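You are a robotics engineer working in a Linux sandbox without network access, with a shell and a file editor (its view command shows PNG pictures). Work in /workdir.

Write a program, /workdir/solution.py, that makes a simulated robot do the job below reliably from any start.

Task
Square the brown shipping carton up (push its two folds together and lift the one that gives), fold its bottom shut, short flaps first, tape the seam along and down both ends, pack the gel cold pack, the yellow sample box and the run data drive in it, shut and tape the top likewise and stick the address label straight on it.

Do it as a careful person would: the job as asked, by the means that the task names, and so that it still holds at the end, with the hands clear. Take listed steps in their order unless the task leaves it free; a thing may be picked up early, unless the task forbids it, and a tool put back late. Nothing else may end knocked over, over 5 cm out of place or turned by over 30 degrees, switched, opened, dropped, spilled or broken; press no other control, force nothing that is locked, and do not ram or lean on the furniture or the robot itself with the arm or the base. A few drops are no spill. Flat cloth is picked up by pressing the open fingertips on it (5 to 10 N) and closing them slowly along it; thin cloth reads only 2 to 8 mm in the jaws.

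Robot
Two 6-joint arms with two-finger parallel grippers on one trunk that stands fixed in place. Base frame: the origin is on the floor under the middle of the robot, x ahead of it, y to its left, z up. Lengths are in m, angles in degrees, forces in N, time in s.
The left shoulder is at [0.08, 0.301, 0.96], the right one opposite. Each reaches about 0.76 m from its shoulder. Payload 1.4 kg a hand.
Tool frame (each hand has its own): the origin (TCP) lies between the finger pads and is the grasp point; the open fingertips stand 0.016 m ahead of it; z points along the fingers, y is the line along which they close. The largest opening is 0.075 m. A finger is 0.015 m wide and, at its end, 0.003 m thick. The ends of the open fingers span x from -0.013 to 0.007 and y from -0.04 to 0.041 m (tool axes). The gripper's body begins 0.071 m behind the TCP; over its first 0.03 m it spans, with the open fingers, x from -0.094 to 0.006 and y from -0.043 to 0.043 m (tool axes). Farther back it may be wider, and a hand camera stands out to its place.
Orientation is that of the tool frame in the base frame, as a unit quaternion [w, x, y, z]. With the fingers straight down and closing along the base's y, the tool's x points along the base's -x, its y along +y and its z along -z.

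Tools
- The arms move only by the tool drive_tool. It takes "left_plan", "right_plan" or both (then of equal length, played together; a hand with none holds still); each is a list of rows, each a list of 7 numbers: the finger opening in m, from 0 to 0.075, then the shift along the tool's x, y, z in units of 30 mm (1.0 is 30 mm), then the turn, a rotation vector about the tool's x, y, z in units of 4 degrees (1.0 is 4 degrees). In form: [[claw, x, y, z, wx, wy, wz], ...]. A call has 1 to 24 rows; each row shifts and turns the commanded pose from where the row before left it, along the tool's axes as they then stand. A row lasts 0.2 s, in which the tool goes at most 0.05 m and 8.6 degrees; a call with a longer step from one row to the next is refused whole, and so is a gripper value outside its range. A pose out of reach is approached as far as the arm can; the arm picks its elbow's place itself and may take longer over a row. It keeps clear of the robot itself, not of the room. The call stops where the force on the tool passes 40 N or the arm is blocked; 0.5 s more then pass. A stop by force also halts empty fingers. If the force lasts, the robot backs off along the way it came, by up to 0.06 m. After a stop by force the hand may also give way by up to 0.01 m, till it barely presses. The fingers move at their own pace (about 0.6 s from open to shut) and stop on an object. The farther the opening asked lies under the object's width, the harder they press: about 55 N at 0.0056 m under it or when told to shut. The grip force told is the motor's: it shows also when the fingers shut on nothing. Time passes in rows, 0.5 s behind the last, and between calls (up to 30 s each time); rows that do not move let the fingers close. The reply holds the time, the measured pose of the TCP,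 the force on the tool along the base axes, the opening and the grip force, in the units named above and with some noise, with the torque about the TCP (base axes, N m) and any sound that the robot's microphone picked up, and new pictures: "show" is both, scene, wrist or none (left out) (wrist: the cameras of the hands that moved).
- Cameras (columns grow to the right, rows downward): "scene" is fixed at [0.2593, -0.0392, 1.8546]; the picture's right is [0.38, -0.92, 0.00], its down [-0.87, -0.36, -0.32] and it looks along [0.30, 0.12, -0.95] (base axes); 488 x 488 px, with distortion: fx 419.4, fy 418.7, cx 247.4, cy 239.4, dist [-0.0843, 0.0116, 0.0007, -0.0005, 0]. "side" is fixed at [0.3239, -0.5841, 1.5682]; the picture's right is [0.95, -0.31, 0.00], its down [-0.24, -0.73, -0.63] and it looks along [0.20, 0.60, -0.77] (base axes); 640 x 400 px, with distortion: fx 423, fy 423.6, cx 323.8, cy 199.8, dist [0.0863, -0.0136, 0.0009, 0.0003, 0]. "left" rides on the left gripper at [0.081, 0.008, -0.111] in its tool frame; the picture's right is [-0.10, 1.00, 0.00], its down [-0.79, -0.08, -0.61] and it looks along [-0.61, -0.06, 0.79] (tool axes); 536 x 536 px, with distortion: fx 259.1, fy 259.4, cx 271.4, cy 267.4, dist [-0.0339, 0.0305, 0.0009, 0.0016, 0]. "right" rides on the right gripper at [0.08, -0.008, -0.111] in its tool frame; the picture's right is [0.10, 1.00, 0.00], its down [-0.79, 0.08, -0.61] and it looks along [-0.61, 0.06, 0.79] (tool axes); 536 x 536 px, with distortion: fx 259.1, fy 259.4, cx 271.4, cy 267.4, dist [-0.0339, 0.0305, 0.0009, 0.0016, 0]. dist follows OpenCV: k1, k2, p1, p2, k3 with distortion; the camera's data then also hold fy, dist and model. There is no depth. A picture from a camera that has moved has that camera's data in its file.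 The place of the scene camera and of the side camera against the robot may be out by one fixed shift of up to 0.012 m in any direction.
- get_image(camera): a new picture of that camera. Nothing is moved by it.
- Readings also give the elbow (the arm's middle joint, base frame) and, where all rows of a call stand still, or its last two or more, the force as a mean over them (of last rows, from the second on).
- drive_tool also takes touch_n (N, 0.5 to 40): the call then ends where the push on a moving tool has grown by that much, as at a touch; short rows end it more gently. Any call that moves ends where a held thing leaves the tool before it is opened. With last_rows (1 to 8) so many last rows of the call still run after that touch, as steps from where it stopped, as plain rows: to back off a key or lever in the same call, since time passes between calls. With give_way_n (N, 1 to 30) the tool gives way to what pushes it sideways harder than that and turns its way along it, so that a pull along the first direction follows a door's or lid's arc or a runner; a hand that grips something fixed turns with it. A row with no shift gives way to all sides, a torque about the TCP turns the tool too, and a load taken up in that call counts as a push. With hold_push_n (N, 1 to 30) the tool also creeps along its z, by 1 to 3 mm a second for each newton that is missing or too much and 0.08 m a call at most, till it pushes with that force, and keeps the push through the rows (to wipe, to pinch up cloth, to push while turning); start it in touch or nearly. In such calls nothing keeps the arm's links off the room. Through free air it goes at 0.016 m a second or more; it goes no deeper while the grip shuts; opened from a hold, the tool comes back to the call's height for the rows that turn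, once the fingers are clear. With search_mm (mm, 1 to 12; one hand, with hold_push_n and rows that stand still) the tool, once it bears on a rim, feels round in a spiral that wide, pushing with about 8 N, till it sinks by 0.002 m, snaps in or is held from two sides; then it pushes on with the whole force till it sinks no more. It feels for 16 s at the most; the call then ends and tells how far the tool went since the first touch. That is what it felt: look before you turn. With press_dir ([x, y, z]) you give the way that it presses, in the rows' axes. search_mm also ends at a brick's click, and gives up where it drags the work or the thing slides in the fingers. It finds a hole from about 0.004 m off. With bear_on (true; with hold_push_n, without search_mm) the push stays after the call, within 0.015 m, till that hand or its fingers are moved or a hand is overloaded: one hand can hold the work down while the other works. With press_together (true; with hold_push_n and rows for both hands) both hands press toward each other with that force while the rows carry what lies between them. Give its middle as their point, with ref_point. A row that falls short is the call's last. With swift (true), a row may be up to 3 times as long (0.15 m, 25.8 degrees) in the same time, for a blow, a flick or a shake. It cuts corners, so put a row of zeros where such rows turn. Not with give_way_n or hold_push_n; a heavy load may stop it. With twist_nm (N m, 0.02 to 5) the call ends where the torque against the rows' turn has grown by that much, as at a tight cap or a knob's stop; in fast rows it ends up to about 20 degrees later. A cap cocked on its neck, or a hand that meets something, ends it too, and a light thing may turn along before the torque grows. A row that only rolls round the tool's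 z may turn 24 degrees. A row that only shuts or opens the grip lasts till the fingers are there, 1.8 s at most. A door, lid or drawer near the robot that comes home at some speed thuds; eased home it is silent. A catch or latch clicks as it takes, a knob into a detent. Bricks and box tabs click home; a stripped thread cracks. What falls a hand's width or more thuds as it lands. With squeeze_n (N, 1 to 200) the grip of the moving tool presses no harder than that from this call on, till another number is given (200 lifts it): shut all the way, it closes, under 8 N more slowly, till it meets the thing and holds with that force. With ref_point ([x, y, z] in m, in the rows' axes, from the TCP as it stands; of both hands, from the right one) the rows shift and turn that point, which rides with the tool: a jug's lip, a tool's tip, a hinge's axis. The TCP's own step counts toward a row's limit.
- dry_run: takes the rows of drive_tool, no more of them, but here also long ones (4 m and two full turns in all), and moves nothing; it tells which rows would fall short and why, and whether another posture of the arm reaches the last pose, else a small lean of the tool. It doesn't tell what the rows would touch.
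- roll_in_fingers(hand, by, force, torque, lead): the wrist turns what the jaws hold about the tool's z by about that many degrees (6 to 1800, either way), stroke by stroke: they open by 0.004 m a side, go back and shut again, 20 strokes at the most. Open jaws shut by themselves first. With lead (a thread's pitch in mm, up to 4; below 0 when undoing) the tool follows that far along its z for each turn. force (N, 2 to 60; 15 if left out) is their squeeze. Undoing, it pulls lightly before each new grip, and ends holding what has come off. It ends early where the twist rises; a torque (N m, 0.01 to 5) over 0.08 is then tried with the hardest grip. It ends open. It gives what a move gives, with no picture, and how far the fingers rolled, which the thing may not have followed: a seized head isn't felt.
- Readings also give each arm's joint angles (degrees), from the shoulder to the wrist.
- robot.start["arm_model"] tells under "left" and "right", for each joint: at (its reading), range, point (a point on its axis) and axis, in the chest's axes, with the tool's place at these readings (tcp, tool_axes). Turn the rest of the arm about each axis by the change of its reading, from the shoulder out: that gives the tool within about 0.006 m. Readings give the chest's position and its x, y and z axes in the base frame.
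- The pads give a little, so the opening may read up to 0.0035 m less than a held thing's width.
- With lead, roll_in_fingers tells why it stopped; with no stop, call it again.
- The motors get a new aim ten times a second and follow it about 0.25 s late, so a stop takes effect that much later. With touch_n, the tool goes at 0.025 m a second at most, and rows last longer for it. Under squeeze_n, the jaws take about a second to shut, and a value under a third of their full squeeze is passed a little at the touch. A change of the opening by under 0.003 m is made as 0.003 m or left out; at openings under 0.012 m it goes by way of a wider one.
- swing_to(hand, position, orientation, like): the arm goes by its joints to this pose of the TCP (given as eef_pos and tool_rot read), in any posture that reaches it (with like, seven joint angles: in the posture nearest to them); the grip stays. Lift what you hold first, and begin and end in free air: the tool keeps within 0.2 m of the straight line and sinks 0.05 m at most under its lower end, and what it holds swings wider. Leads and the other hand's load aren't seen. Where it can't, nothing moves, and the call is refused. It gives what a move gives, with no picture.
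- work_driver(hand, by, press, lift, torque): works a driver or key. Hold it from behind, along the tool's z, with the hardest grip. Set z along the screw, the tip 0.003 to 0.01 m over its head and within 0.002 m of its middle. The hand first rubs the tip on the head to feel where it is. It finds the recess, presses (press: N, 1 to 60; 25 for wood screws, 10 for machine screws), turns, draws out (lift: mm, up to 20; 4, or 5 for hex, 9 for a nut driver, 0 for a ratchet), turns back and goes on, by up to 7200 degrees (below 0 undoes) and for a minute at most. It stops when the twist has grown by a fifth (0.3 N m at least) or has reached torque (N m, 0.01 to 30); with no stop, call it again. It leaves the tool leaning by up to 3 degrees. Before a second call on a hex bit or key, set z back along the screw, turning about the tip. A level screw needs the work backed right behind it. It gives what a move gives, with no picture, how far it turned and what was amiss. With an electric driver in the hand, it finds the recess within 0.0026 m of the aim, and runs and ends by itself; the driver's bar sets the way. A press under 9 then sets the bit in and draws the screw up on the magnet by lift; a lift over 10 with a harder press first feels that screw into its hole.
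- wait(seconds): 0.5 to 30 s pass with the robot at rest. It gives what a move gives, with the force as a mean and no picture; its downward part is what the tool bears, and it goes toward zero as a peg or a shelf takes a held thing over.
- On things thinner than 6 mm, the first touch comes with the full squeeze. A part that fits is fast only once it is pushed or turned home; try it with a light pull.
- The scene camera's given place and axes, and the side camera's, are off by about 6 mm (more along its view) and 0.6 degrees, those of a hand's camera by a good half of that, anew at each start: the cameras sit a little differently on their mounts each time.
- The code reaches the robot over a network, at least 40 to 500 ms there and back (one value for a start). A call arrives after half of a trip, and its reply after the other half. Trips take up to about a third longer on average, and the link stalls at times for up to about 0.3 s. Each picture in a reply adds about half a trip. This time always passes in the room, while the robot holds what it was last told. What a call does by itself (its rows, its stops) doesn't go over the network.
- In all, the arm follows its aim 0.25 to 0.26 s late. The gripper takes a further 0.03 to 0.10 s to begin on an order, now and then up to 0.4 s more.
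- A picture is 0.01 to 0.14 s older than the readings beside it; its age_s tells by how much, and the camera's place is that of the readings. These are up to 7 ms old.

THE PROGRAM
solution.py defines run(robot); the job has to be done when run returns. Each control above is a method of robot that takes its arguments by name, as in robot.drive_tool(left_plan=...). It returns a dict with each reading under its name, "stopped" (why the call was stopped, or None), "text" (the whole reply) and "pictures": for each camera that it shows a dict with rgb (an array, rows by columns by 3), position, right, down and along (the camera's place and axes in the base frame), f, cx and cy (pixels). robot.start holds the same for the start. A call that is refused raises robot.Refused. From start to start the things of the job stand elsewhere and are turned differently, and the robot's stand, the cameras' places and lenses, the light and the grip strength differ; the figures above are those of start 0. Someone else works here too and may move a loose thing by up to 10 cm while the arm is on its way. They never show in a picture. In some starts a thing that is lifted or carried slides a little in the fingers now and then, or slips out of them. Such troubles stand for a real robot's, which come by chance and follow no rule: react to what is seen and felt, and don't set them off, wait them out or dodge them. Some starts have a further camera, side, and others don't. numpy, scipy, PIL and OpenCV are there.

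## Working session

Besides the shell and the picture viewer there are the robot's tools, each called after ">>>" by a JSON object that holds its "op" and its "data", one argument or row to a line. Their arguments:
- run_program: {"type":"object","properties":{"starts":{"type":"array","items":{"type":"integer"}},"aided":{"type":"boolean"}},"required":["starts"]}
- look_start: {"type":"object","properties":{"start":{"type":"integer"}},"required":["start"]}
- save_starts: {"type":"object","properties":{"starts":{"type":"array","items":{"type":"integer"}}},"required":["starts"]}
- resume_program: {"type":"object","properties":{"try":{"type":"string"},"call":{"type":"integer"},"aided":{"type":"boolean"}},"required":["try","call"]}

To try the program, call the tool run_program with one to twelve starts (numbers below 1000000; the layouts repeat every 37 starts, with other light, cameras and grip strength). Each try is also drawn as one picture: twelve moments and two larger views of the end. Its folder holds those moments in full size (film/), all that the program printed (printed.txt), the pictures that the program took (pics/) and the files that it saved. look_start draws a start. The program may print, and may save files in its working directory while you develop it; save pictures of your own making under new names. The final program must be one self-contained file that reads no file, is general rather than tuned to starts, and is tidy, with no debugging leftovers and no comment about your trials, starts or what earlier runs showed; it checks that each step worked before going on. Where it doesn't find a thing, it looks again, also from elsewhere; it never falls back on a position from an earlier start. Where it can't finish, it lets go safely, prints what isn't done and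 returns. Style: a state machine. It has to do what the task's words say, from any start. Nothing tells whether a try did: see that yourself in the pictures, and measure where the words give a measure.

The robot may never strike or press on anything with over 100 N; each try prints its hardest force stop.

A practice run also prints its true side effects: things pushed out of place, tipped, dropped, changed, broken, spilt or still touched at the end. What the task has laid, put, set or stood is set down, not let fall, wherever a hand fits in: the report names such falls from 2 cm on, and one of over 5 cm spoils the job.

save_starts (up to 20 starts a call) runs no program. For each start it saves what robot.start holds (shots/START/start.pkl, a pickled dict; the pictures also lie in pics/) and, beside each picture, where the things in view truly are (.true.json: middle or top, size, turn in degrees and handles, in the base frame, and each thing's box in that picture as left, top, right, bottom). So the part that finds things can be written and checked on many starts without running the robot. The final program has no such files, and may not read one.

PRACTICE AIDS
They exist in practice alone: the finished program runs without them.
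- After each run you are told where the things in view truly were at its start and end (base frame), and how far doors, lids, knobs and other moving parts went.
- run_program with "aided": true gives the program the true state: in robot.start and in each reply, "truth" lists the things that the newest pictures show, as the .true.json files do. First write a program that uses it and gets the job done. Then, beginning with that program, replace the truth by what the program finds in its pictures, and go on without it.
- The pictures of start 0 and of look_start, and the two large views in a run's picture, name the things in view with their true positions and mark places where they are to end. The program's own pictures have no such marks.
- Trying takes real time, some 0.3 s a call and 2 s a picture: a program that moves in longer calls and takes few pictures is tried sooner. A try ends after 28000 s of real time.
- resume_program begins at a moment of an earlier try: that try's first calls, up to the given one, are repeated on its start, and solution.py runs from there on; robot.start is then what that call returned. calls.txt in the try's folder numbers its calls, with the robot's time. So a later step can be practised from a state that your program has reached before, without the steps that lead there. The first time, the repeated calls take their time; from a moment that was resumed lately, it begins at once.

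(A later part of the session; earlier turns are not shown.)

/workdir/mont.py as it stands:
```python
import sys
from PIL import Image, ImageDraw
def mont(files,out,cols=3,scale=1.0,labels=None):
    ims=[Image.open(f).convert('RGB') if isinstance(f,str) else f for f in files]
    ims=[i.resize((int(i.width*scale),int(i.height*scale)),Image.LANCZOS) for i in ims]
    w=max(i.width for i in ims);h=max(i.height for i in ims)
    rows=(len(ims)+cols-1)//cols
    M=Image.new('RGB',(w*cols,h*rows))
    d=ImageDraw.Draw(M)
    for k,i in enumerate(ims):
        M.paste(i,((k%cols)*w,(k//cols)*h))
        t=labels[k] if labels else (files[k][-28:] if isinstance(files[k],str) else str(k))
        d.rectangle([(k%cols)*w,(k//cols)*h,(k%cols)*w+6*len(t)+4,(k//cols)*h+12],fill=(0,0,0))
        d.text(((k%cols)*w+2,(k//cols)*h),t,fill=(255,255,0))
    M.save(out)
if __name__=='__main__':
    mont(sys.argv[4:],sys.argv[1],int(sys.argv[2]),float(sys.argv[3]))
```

View /workdir/v/a.png

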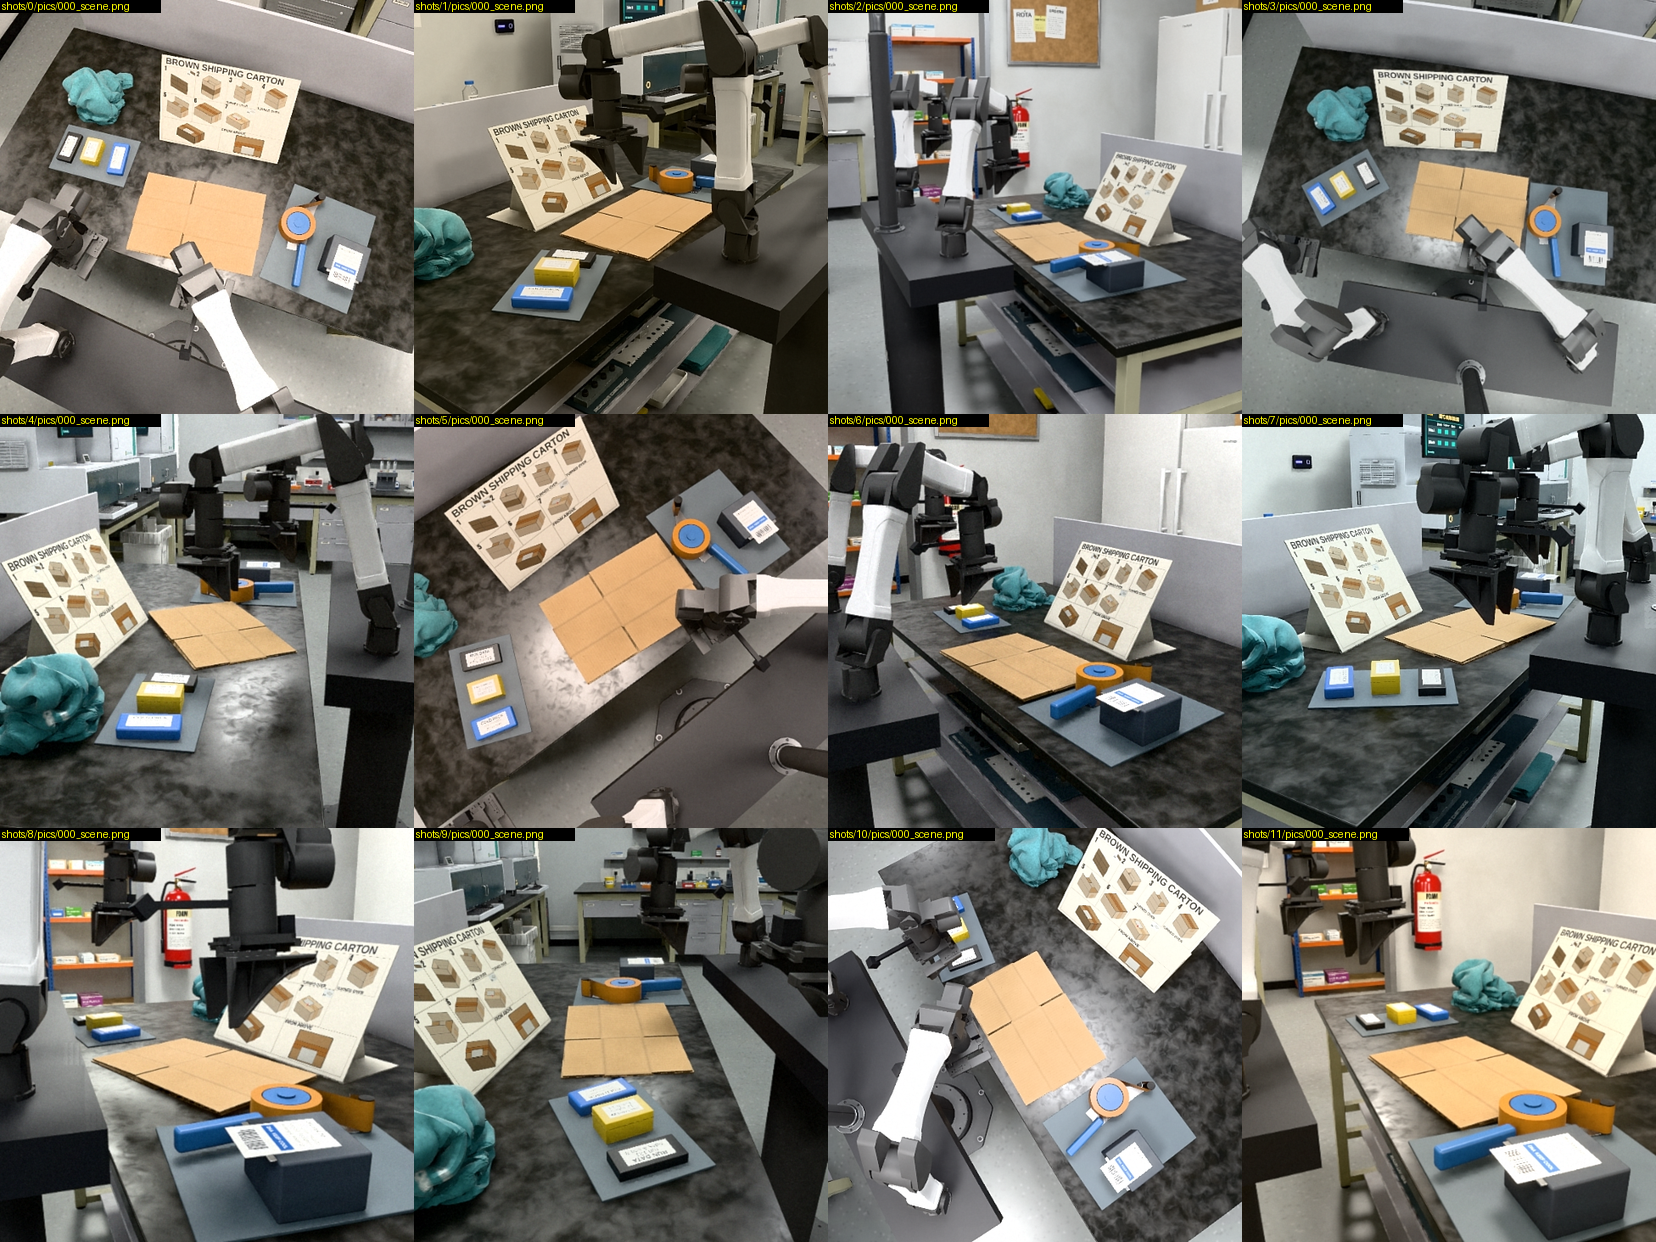

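View /workdir/v/b.png

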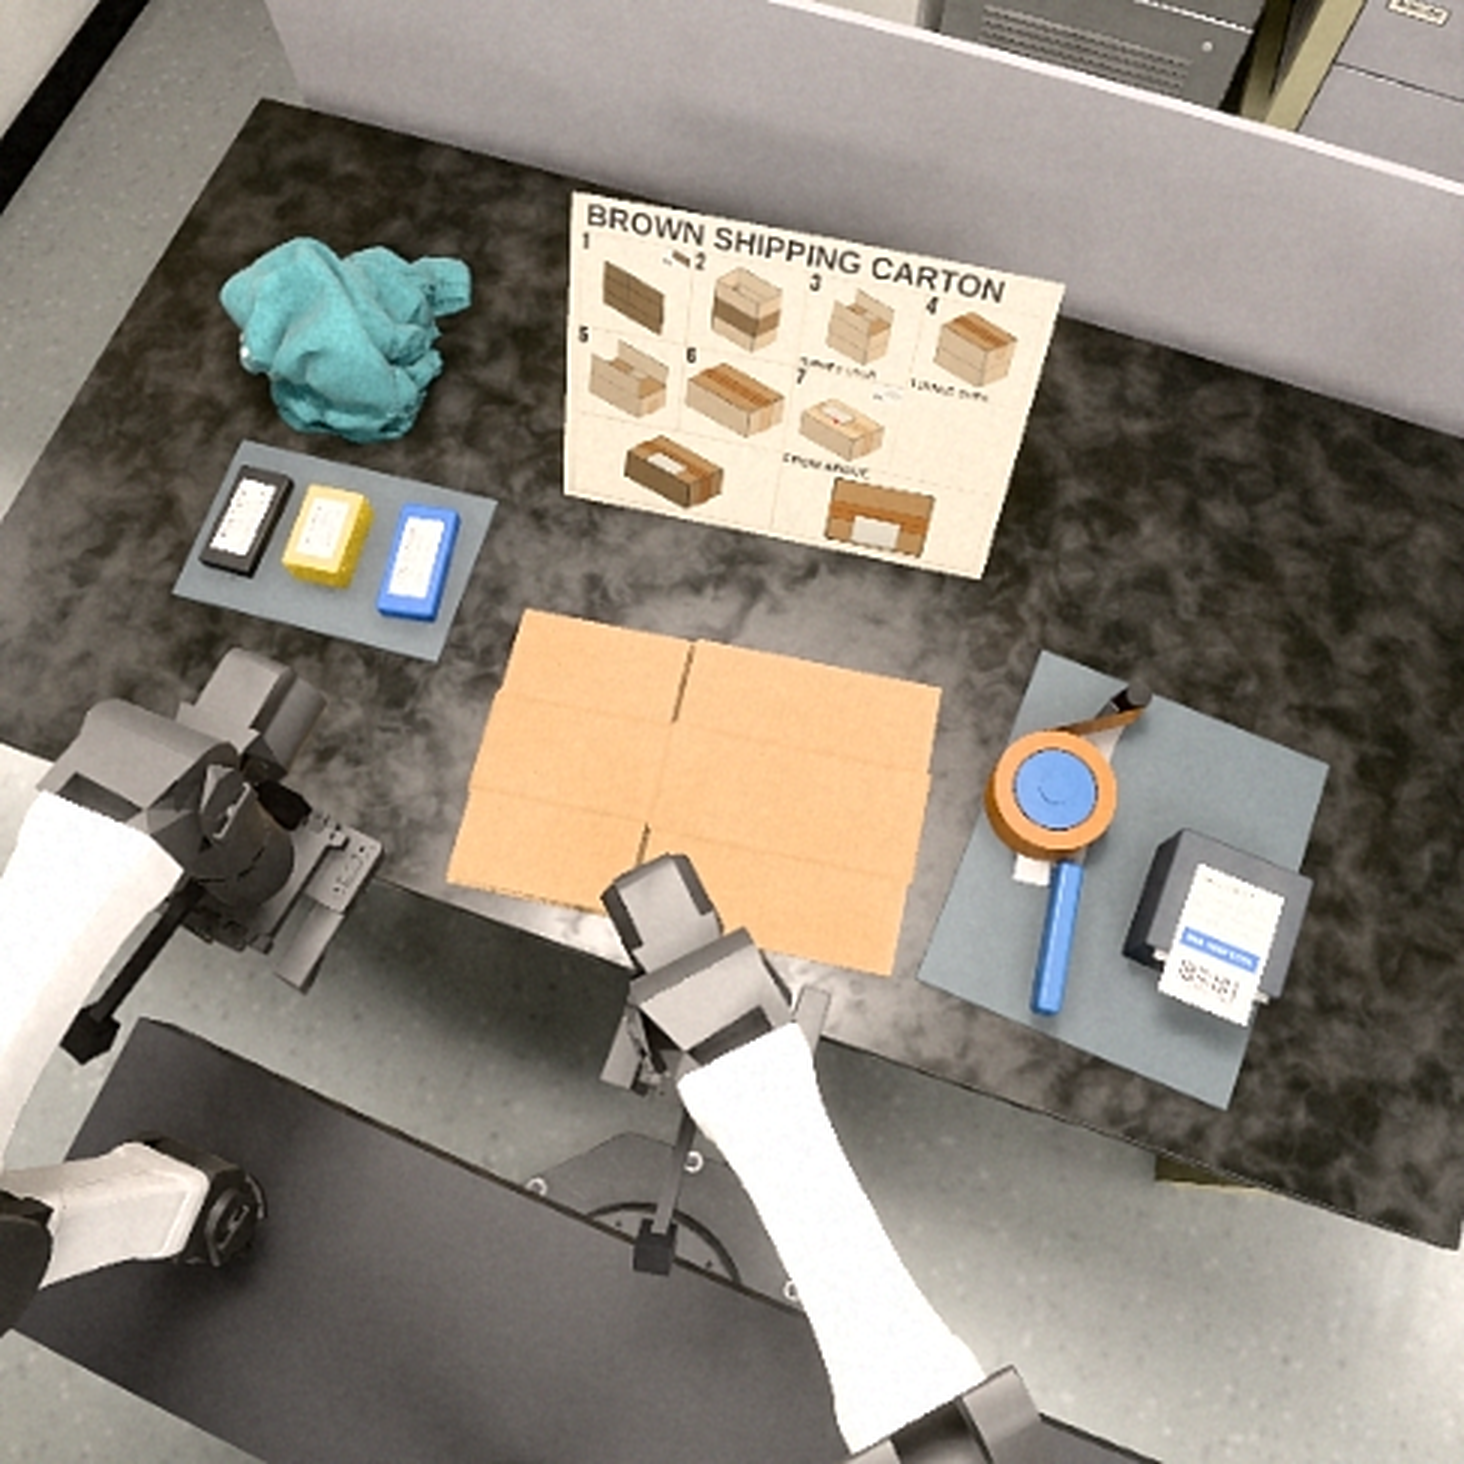

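View /workdir/v/c.png

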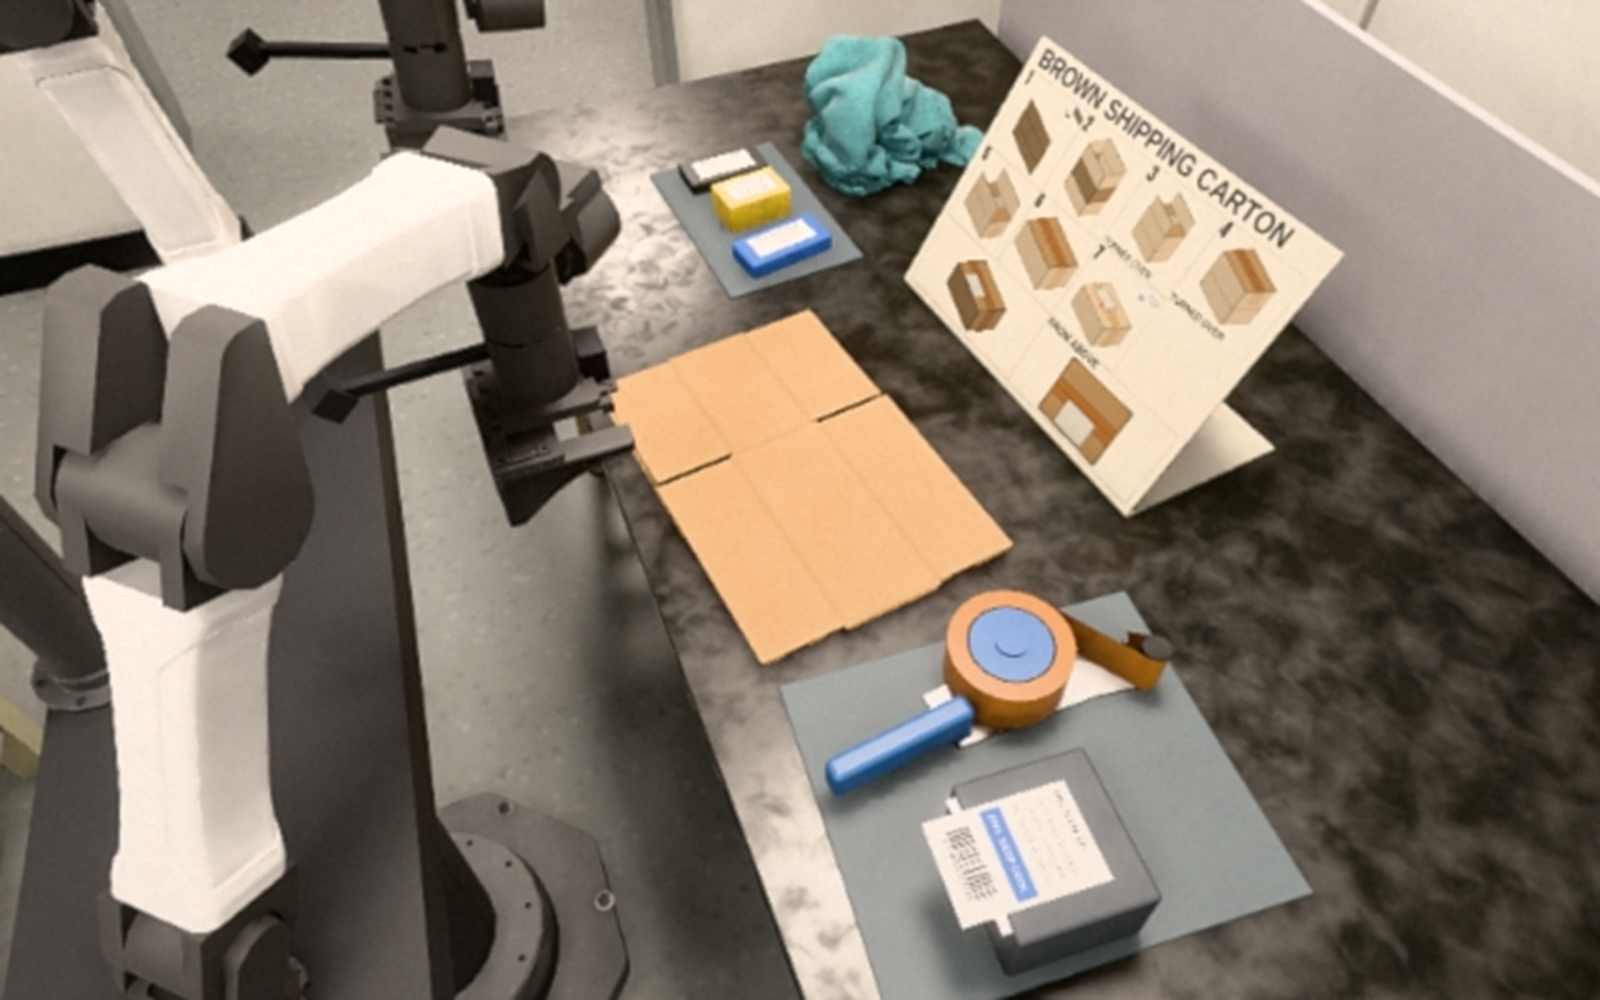

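>>> {"op": "save_starts", "data": {
  "starts": [20,21,22,23,24,25,26,27,28,29,30,31,32,33,34,35,36]
}}

```text
shots/20: start.pkl, pics/000_scene.true.json, pics/000_right.true.json, pics/000_left.true.json, pics/000_side.true.json
shots/21: start.pkl, pics/000_scene.true.json, pics/000_right.true.json, pics/000_left.true.json, pics/000_side.true.json
shots/22: start.pkl, pics/000_scene.true.json, pics/000_right.true.json, pics/000_left.true.json, pics/000_side.true.json
shots/23: start.pkl, pics/000_scene.true.json, pics/000_right.true.json, pics/000_left.true.json, pics/000_side.true.json
shots/24: start.pkl, pics/000_scene.true.json, pics/000_right.true.json, pics/000_left.true.json, pics/000_side.true.json
shots/25: start.pkl, pics/000_scene.true.json, pics/000_right.true.json, pics/000_left.true.json, pics/000_side.true.json
shots/26: start.pkl, pics/000_scene.true.json, pics/000_right.true.json, pics/000_left.true.json, pics/000_side.true.json
shots/27: start.pkl, pics/000_scene.true.json, pics/000_right.true.json, pics/000_left.true.json, pics/000_side.true.json
shots/28: start.pkl, pics/000_scene.true.json, pics/000_right.true.json, pics/000_left.true.json, pics/000_side.true.json
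shots/29: start.pkl, pics/000_scene.true.json, pics/000_right.true.json, pics/000_left.true.json, pics/000_side.true.json
shots/30: start.pkl, pics/000_scene.true.json, pics/000_right.true.json, pics/000_left.true.json, pics/000_side.true.json
shots/31: start.pkl, pics/000_scene.true.json, pics/000_right.true.json, pics/000_left.true.json, pics/000_side.true.json
shots/32: start.pkl, pics/000_scene.true.json, pics/000_right.true.json, pics/000_left.true.json, pics/000_side.true.json
shots/33: start.pkl, pics/000_scene.true.json, pics/000_right.true.json, pics/000_left.true.json, pics/000_side.true.json
shots/34: start.pkl, pics/000_scene.true.json, pics/000_right.true.json, pics/000_left.true.json, pics/000_side.true.json
shots/35: start.pkl, pics/000_scene.true.json, pics/000_right.true.json, pics/000_left.true.json, pics/000_side.true.json
shots/36: start.pkl, pics/000_scene.true.json, pics/000_right.true.json, pics/000_left.true.json, pics/000_side.true.json
```

```bash
cd /workdir; cat > tab.py <<'E'
import json,glob,pickle,numpy as np
def truth(s):
    T={}
    for f in glob.glob(f'shots/{s}/pics/*.true.json'):
        for t in json.load(open(f))['things']: T.setdefault(t['name'],t)
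    return T
if __name__=='__main__':
  for s in range(37):
    T=truth(s); st=pickle.load(open(f'shots/{s}/start.pkl','rb'))
    def f(n):
        t=T.get(n)
        if not t: return '-'
        return '(%.2f %.2f %.3f %4d)'%(*t['centre'],t['yaw'])
    c=T['brown shipping carton']
    print(s,'C',f('brown shipping carton'),c['size'],T.get('brown shipping carton inside',{}).get('size'),'G',f('blue tape gun'),'L',f('address label'),'gel',f('gel cold pack'),'y',f('yellow sample box'),'d',f('run data drive'),'side' in st['pictures'],np.round(st['pictures']['scene']['position'],2))
  print(set(n for s in range(37) for n in truth(s)))
  for n in ['gel cold pack','yellow sample box','run data drive','blue tape gun','address label']:
    print(n,set(tuple(truth(s)[n]['size']) for s in range(37) if n in truth(s)))
E
python3 tab.py
```

```text
0 C (0.52 0.20 0.742  -80) [0.24, 0.101, 0.004] [0.228, 0.158] G (0.61 -0.20 0.774    9) L (0.56 -0.35 0.821  -91) gel (0.64 0.45 0.757   14) y (0.62 0.54 0.765   10) d (0.61 0.63 0.754    7) True [ 0.26 -0.04  1.85]
1 C (0.47 0.14 0.742  -84) [0.24, 0.101, 0.004] [0.228, 0.158] G (0.53 -0.24 0.774   16) L (0.50 -0.40 0.821  -84) gel (0.37 0.53 0.757 -145) y (0.41 0.44 0.765 -149) d (0.45 0.36 0.754 -153) True [-0.32  1.1   1.27]
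2 C (0.50 0.12 0.742  -92) [0.24, 0.101, 0.004] [0.228, 0.158] G (0.49 -0.24 0.774   10) L (0.44 -0.39 0.821  -90) gel (0.55 0.34 0.757    4) y (0.55 0.43 0.765    1) d (0.55 0.53 0.754   -3) True [-0.28 -1.47  1.26]
3 C (0.49 0.17 0.742  -91) [0.24, 0.101, 0.004] [0.228, 0.158] G (0.43 -0.20 0.774   12) L (0.39 -0.36 0.821  -88) gel (0.43 0.61 0.757 -134) y (0.48 0.54 0.765 -137) d (0.54 0.47 0.754 -141) True [0.24 0.09 1.89]
4 C (0.41 0.07 0.742  -55) [0.24, 0.101, 0.004] [0.228, 0.158] G (0.43 -0.32 0.774   16) L (0.40 -0.47 0.821  -84) gel (0.47 0.52 0.757 -168) y (0.48 0.42 0.765 -171) d (0.48 0.33 0.754 -175) True [0.17 1.28 1.26]
5 C (0.52 0.14 0.742  -96) [0.24, 0.101, 0.004] [0.228, 0.158] G (0.51 -0.23 0.774    8) L (0.46 -0.38 0.821  -92) gel (0.47 0.53 0.757 -106) y (0.56 0.50 0.765 -109) d (0.64 0.46 0.754 -113) True [0.26 0.26 1.9 ]
6 C (0.48 0.06 0.742  -80) [0.24, 0.101, 0.004] [0.228, 0.158] G - L (0.53 -0.46 0.821  -80) gel (0.53 0.34 0.757    9) y (0.52 0.43 0.765    5) d (0.52 0.52 0.754    2) True [-0.03 -1.17  1.24]
7 C (0.47 0.11 0.742 -107) [0.24, 0.101, 0.004] [0.228, 0.158] G (0.43 -0.27 0.774   12) L (0.39 -0.42 0.821  -88) gel (0.54 0.49 0.757  127) y (0.46 0.44 0.765  123) d (0.38 0.40 0.754  119) True [-0.07  1.25  1.17]
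8 C (0.38 0.12 0.742  -66) [0.24, 0.101, 0.004] [0.228, 0.158] G (0.42 -0.29 0.774    5) L (0.36 -0.44 0.821  -95) gel (0.29 0.34 0.757   17) y (0.28 0.43 0.765   14) d (0.26 0.53 0.754   10) True [ 0.09 -0.9   1.09]
9 C (0.45 -0.02 0.742  -91) [0.24, 0.101, 0.004] [0.228, 0.158] G (0.38 -0.38 0.774    6) L (0.33 -0.53 0.821  -94) gel (0.51 0.20 0.757   25) y (0.48 0.29 0.765   21) d (0.45 0.38 0.754   17) True [0.54 0.91 1.18]
10 C (0.51 0.07 0.742  -92) [0.24, 0.101, 0.004] [0.228, 0.158] G - L (0.50 -0.49 0.821  -87) gel (0.47 0.46 0.757  176) y (0.45 0.37 0.765  173) d (0.44 0.28 0.754  169) True [ 0.37 -0.29  1.85]
11 C (0.51 -0.05 0.742  -85) [0.24, 0.101, 0.004] [0.228, 0.158] G (0.47 -0.42 0.774    4) L (0.41 -0.57 0.821  -96) gel (0.63 0.29 0.757   97) y (0.54 0.29 0.765   93) d (0.44 0.29 0.754   89) True [ 0.08 -0.99  1.16]
12 C (0.45 0.04 0.742  -96) [0.24, 0.101, 0.004] [0.228, 0.158] G (0.41 -0.32 0.774    1) L (0.34 -0.47 0.821  -99) gel (0.39 0.31 0.757  -87) y (0.48 0.30 0.765  -90) d (0.57 0.30 0.754  -94) True [0.25 0.76 1.24]
13 C (0.38 0.03 0.742  -72) [0.24, 0.101, 0.004] [0.228, 0.158] G (0.42 -0.34 0.774    8) L (0.38 -0.49 0.821  -92) gel (0.51 0.32 0.757   48) y (0.45 0.39 0.765   44) d (0.39 0.46 0.754   40) True [0.15 0.25 1.84]
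14 C (0.39 0.22 0.742  -66) [0.24, 0.101, 0.004] [0.228, 0.158] G (0.43 -0.17 0.774   17) L (0.41 -0.33 0.821  -83) gel (0.41 0.59 0.757  136) y (0.34 0.53 0.765  132) d (0.27 0.47 0.754  129) True [ 0.37 -0.8   1.13]
15 C (0.52 0.06 0.742  -77) [0.24, 0.101, 0.004] [0.228, 0.158] G (0.54 -0.30 0.774   13) L (0.50 -0.46 0.821  -87) gel (0.53 0.52 0.757 -168) y (0.54 0.42 0.765 -171) d (0.55 0.33 0.754 -175) True [ 0.17 -0.9   1.12]
16 C (0.53 0.07 0.742  -93) [0.24, 0.101, 0.004] [0.228, 0.158] G - L (0.44 -0.51 0.821  -98) gel (0.57 0.46 0.757  151) y (0.52 0.38 0.765  147) d (0.46 0.31 0.754  144) True [ 0.01 -0.86  1.1 ]
17 C (0.46 0.10 0.742  -97) [0.24, 0.101, 0.004] [0.228, 0.158] G (0.42 -0.27 0.774   11) L (0.38 -0.42 0.821  -89) gel (0.39 0.36 0.757  -80) y (0.48 0.37 0.765  -84) d (0.57 0.37 0.754  -87) True [0.05 1.26 1.22]
18 C (0.46 0.17 0.742  -84) [0.24, 0.101, 0.004] [0.228, 0.158] G (0.44 -0.23 0.774   12) L (0.40 -0.38 0.821  -88) gel (0.55 0.42 0.757   86) y (0.46 0.44 0.765   83) d (0.36 0.45 0.754   79) True [-0.06 -1.08  1.42]
19 C (0.49 0.11 0.742  -83) [0.24, 0.101, 0.004] [0.228, 0.158] G (0.41 -0.26 0.774   13) L (0.38 -0.41 0.821  -87) gel (0.47 0.35 0.757    6) y (0.47 0.44 0.765    3) d (0.47 0.53 0.754   -1) True [-0.02 -0.73  1.26]Traceback (most recent call last):
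  File "/workdir/tab.py", line 14, in <module>
    c=T['brown shipping carton']
      ~^^^^^^^^^^^^^^^^^^^^^^^^^
KeyError: 'brown shipping carton'
```

```bash
cd /workdir; ls shots/20 shots/20/pics; sed -i "s/c=T\['brown shipping carton'\]/c=T.get('brown shipping carton',{'size':0})/" tab.py; python3 tab.py | tail -23; python3 mont.py v/a.png 5 0.68 shots/{12,13,14,15,16,17,18,19,20,21,22,23,24,25,26,27,28,29,30,31,32,33,34,35,36}/pics/000_scene.png
```

```text
shots/20:
pics
start.pkl

shots/20/pics:
000_left.json
000_left.png
000_left.true.json
000_right.json
000_right.png
000_right.true.json
000_scene.json
000_scene.png
000_scene.true.json
000_side.json
000_side.png
000_side.true.json
20 C - 0 [0.228, 0.158] G (0.52 -0.26 0.774    9) L (0.47 -0.41 0.821  -91) gel (0.62 0.53 0.757  127) y (0.54 0.48 0.765  124) d (0.47 0.44 0.754  120) True [-0.31 -1.4   1.46]
21 C (0.54 0.14 0.742 -126) [0.24, 0.101, 0.004] [0.228, 0.158] G (0.48 -0.25 0.774   -1) L (0.41 -0.39 0.821 -101) gel (0.62 0.54 0.757  111) y (0.53 0.51 0.765  108) d (0.44 0.49 0.754  104) True [0.3  1.35 1.3 ]
22 C - 0 [0.228, 0.158] G (0.43 -0.14 0.774   15) L (0.40 -0.30 0.821  -85) gel (0.41 0.66 0.757  142) y (0.35 0.59 0.765  139) d (0.28 0.52 0.754  135) True [-0.08  0.24  2.2 ]
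23 C (0.37 0.08 0.742 -110) [0.24, 0.101, 0.004] [0.228, 0.158] G (0.38 -0.32 0.774    6) L (0.33 -0.47 0.821  -94) gel (0.44 0.50 0.757  177) y (0.43 0.41 0.765  173) d (0.41 0.32 0.754  169) True [-0.08  1.21  1.36]
24 C (0.45 0.08 0.742 -114) [0.24, 0.101, 0.004] [0.228, 0.158] G - L (0.35 -0.47 0.821  -95) gel (0.51 0.38 0.757   53) y (0.45 0.45 0.765   49) d (0.38 0.51 0.754   45) True [0.27 1.01 1.1 ]
25 C (0.52 0.07 0.742  -84) [0.24, 0.101, 0.004] [0.228, 0.158] G - L (0.47 -0.51 0.821  -90) gel (0.40 0.39 0.757 -106) y (0.48 0.35 0.765 -110) d (0.57 0.32 0.754 -113) True [ 0.03 -0.88  1.22]
26 C (0.53 0.11 0.742  -95) [0.24, 0.101, 0.004] [0.228, 0.158] G (0.51 -0.28 0.774   11) L (0.47 -0.44 0.821  -89) gel (0.55 0.48 0.757  112) y (0.47 0.45 0.765  109) d (0.38 0.43 0.754  105) True [ 0.02 -0.84  1.08]
27 C (0.48 0.09 0.742  -91) [0.24, 0.101, 0.004] [0.228, 0.158] G (0.45 -0.27 0.774    6) L (0.40 -0.42 0.821  -94) gel (0.57 0.55 0.757 -174) y (0.57 0.46 0.765 -178) d (0.57 0.36 0.754  178) True [-0.1   0.91  1.06]
28 C (0.40 0.09 0.742  -69) [0.24, 0.101, 0.004] [0.228, 0.158] G (0.40 -0.30 0.774   20) L (0.39 -0.46 0.821  -80) gel (0.37 0.46 0.757 -107) y (0.45 0.42 0.765 -111) d (0.54 0.39 0.754 -115) True [-0.03 -0.79  1.31]
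29 C (0.45 -0.02 0.742 -104) [0.24, 0.101, 0.004] [0.228, 0.158] G (0.38 -0.39 0.774    8) L (0.34 -0.54 0.821  -92) gel (0.46 0.41 0.757 -174) y (0.45 0.31 0.765 -178) d (0.45 0.22 0.754  178) True [-0.3   0.47  1.27]
30 C (0.44 0.11 0.742  -94) [0.24, 0.101, 0.004] [0.228, 0.158] G (0.42 -0.26 0.774    6) L (0.36 -0.41 0.821  -94) gel (0.44 0.36 0.757   18) y (0.43 0.45 0.765   14) d (0.41 0.54 0.754   10) True [0.2  0.27 1.85]
31 C (0.44 0.12 0.742  -84) [0.24, 0.101, 0.004] [0.228, 0.158] G (0.41 -0.26 0.774    9) L (0.37 -0.42 0.821  -91) gel (0.54 0.52 0.757  164) y (0.51 0.44 0.765  161) d (0.47 0.35 0.754  157) True [-0.09 -0.79  1.09]
32 C (0.42 0.15 0.742  -87) [0.24, 0.101, 0.004] [0.228, 0.158] G (0.35 -0.22 0.774    3) L (0.28 -0.37 0.821  -97) gel (0.35 0.42 0.757  -63) y (0.43 0.45 0.765  -67) d (0.52 0.49 0.754  -70) True [-0.17  0.8   1.21]
33 C (0.43 0.11 0.742  -99) [0.24, 0.101, 0.004] [0.228, 0.158] G (0.36 -0.29 0.774   11) L (0.32 -0.44 0.821  -89) gel (0.35 0.40 0.757  -26) y (0.40 0.48 0.765  -29) d (0.45 0.56 0.754  -33) True [0.46 0.06 1.92]
34 C (0.41 0.13 0.742  -85) [0.24, 0.101, 0.004] [0.228, 0.158] G (0.47 -0.26 0.774    4) L (0.41 -0.41 0.821  -96) gel (0.52 0.45 0.757   84) y (0.43 0.47 0.765   80) d (0.34 0.49 0.754   76) True [ 1.18 -0.46  1.25]
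35 C (0.50 0.08 0.742 -113) [0.24, 0.101, 0.004] [0.228, 0.158] G (0.42 -0.29 0.774    4) L (0.36 -0.44 0.821  -96) gel (0.42 0.47 0.757 -133) y (0.48 0.40 0.765 -136) d (0.54 0.33 0.754 -140) True [0.2  0.16 1.85]
36 C (0.49 0.16 0.742  -76) [0.24, 0.101, 0.004] [0.228, 0.158] G (0.49 -0.20 0.774   16) L (0.47 -0.36 0.821  -84) gel (0.49 0.58 0.757  169) y (0.46 0.49 0.765  165) d (0.43 0.41 0.754  161) True [-0.16  0.78  1.2 ]
{'brown shipping carton back bottom flap', 'packing tool board', 'brown shipping carton back wall', 'yellow sample box', 'gel cold pack', 'brown shipping carton front top flap', 'brown shipping carton inside', 'brown shipping carton back top flap', 'brown shipping carton right bottom flap', 'brown shipping carton left wall', 'brown shipping carton front bottom flap', 'brown shipping carton left top flap', 'blue tape gun', 'run data drive', 'outgoing goods board', 'brown shipping carton right wall', 'brown shipping carton', 'brown shipping carton right top flap', 'label feeder', 'brown shipping carton left bottom flap', 'address label'}
gel cold pack {(0.115, 0.056, 0.024)}
yellow sample box {(0.085, 0.056, 0.04)}
run data drive {(0.11, 0.054, 0.018)}
blue tape gun {(0.307, 0.125, 0.058)}
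address label {(0.076, 0.114, 0.0)}
```

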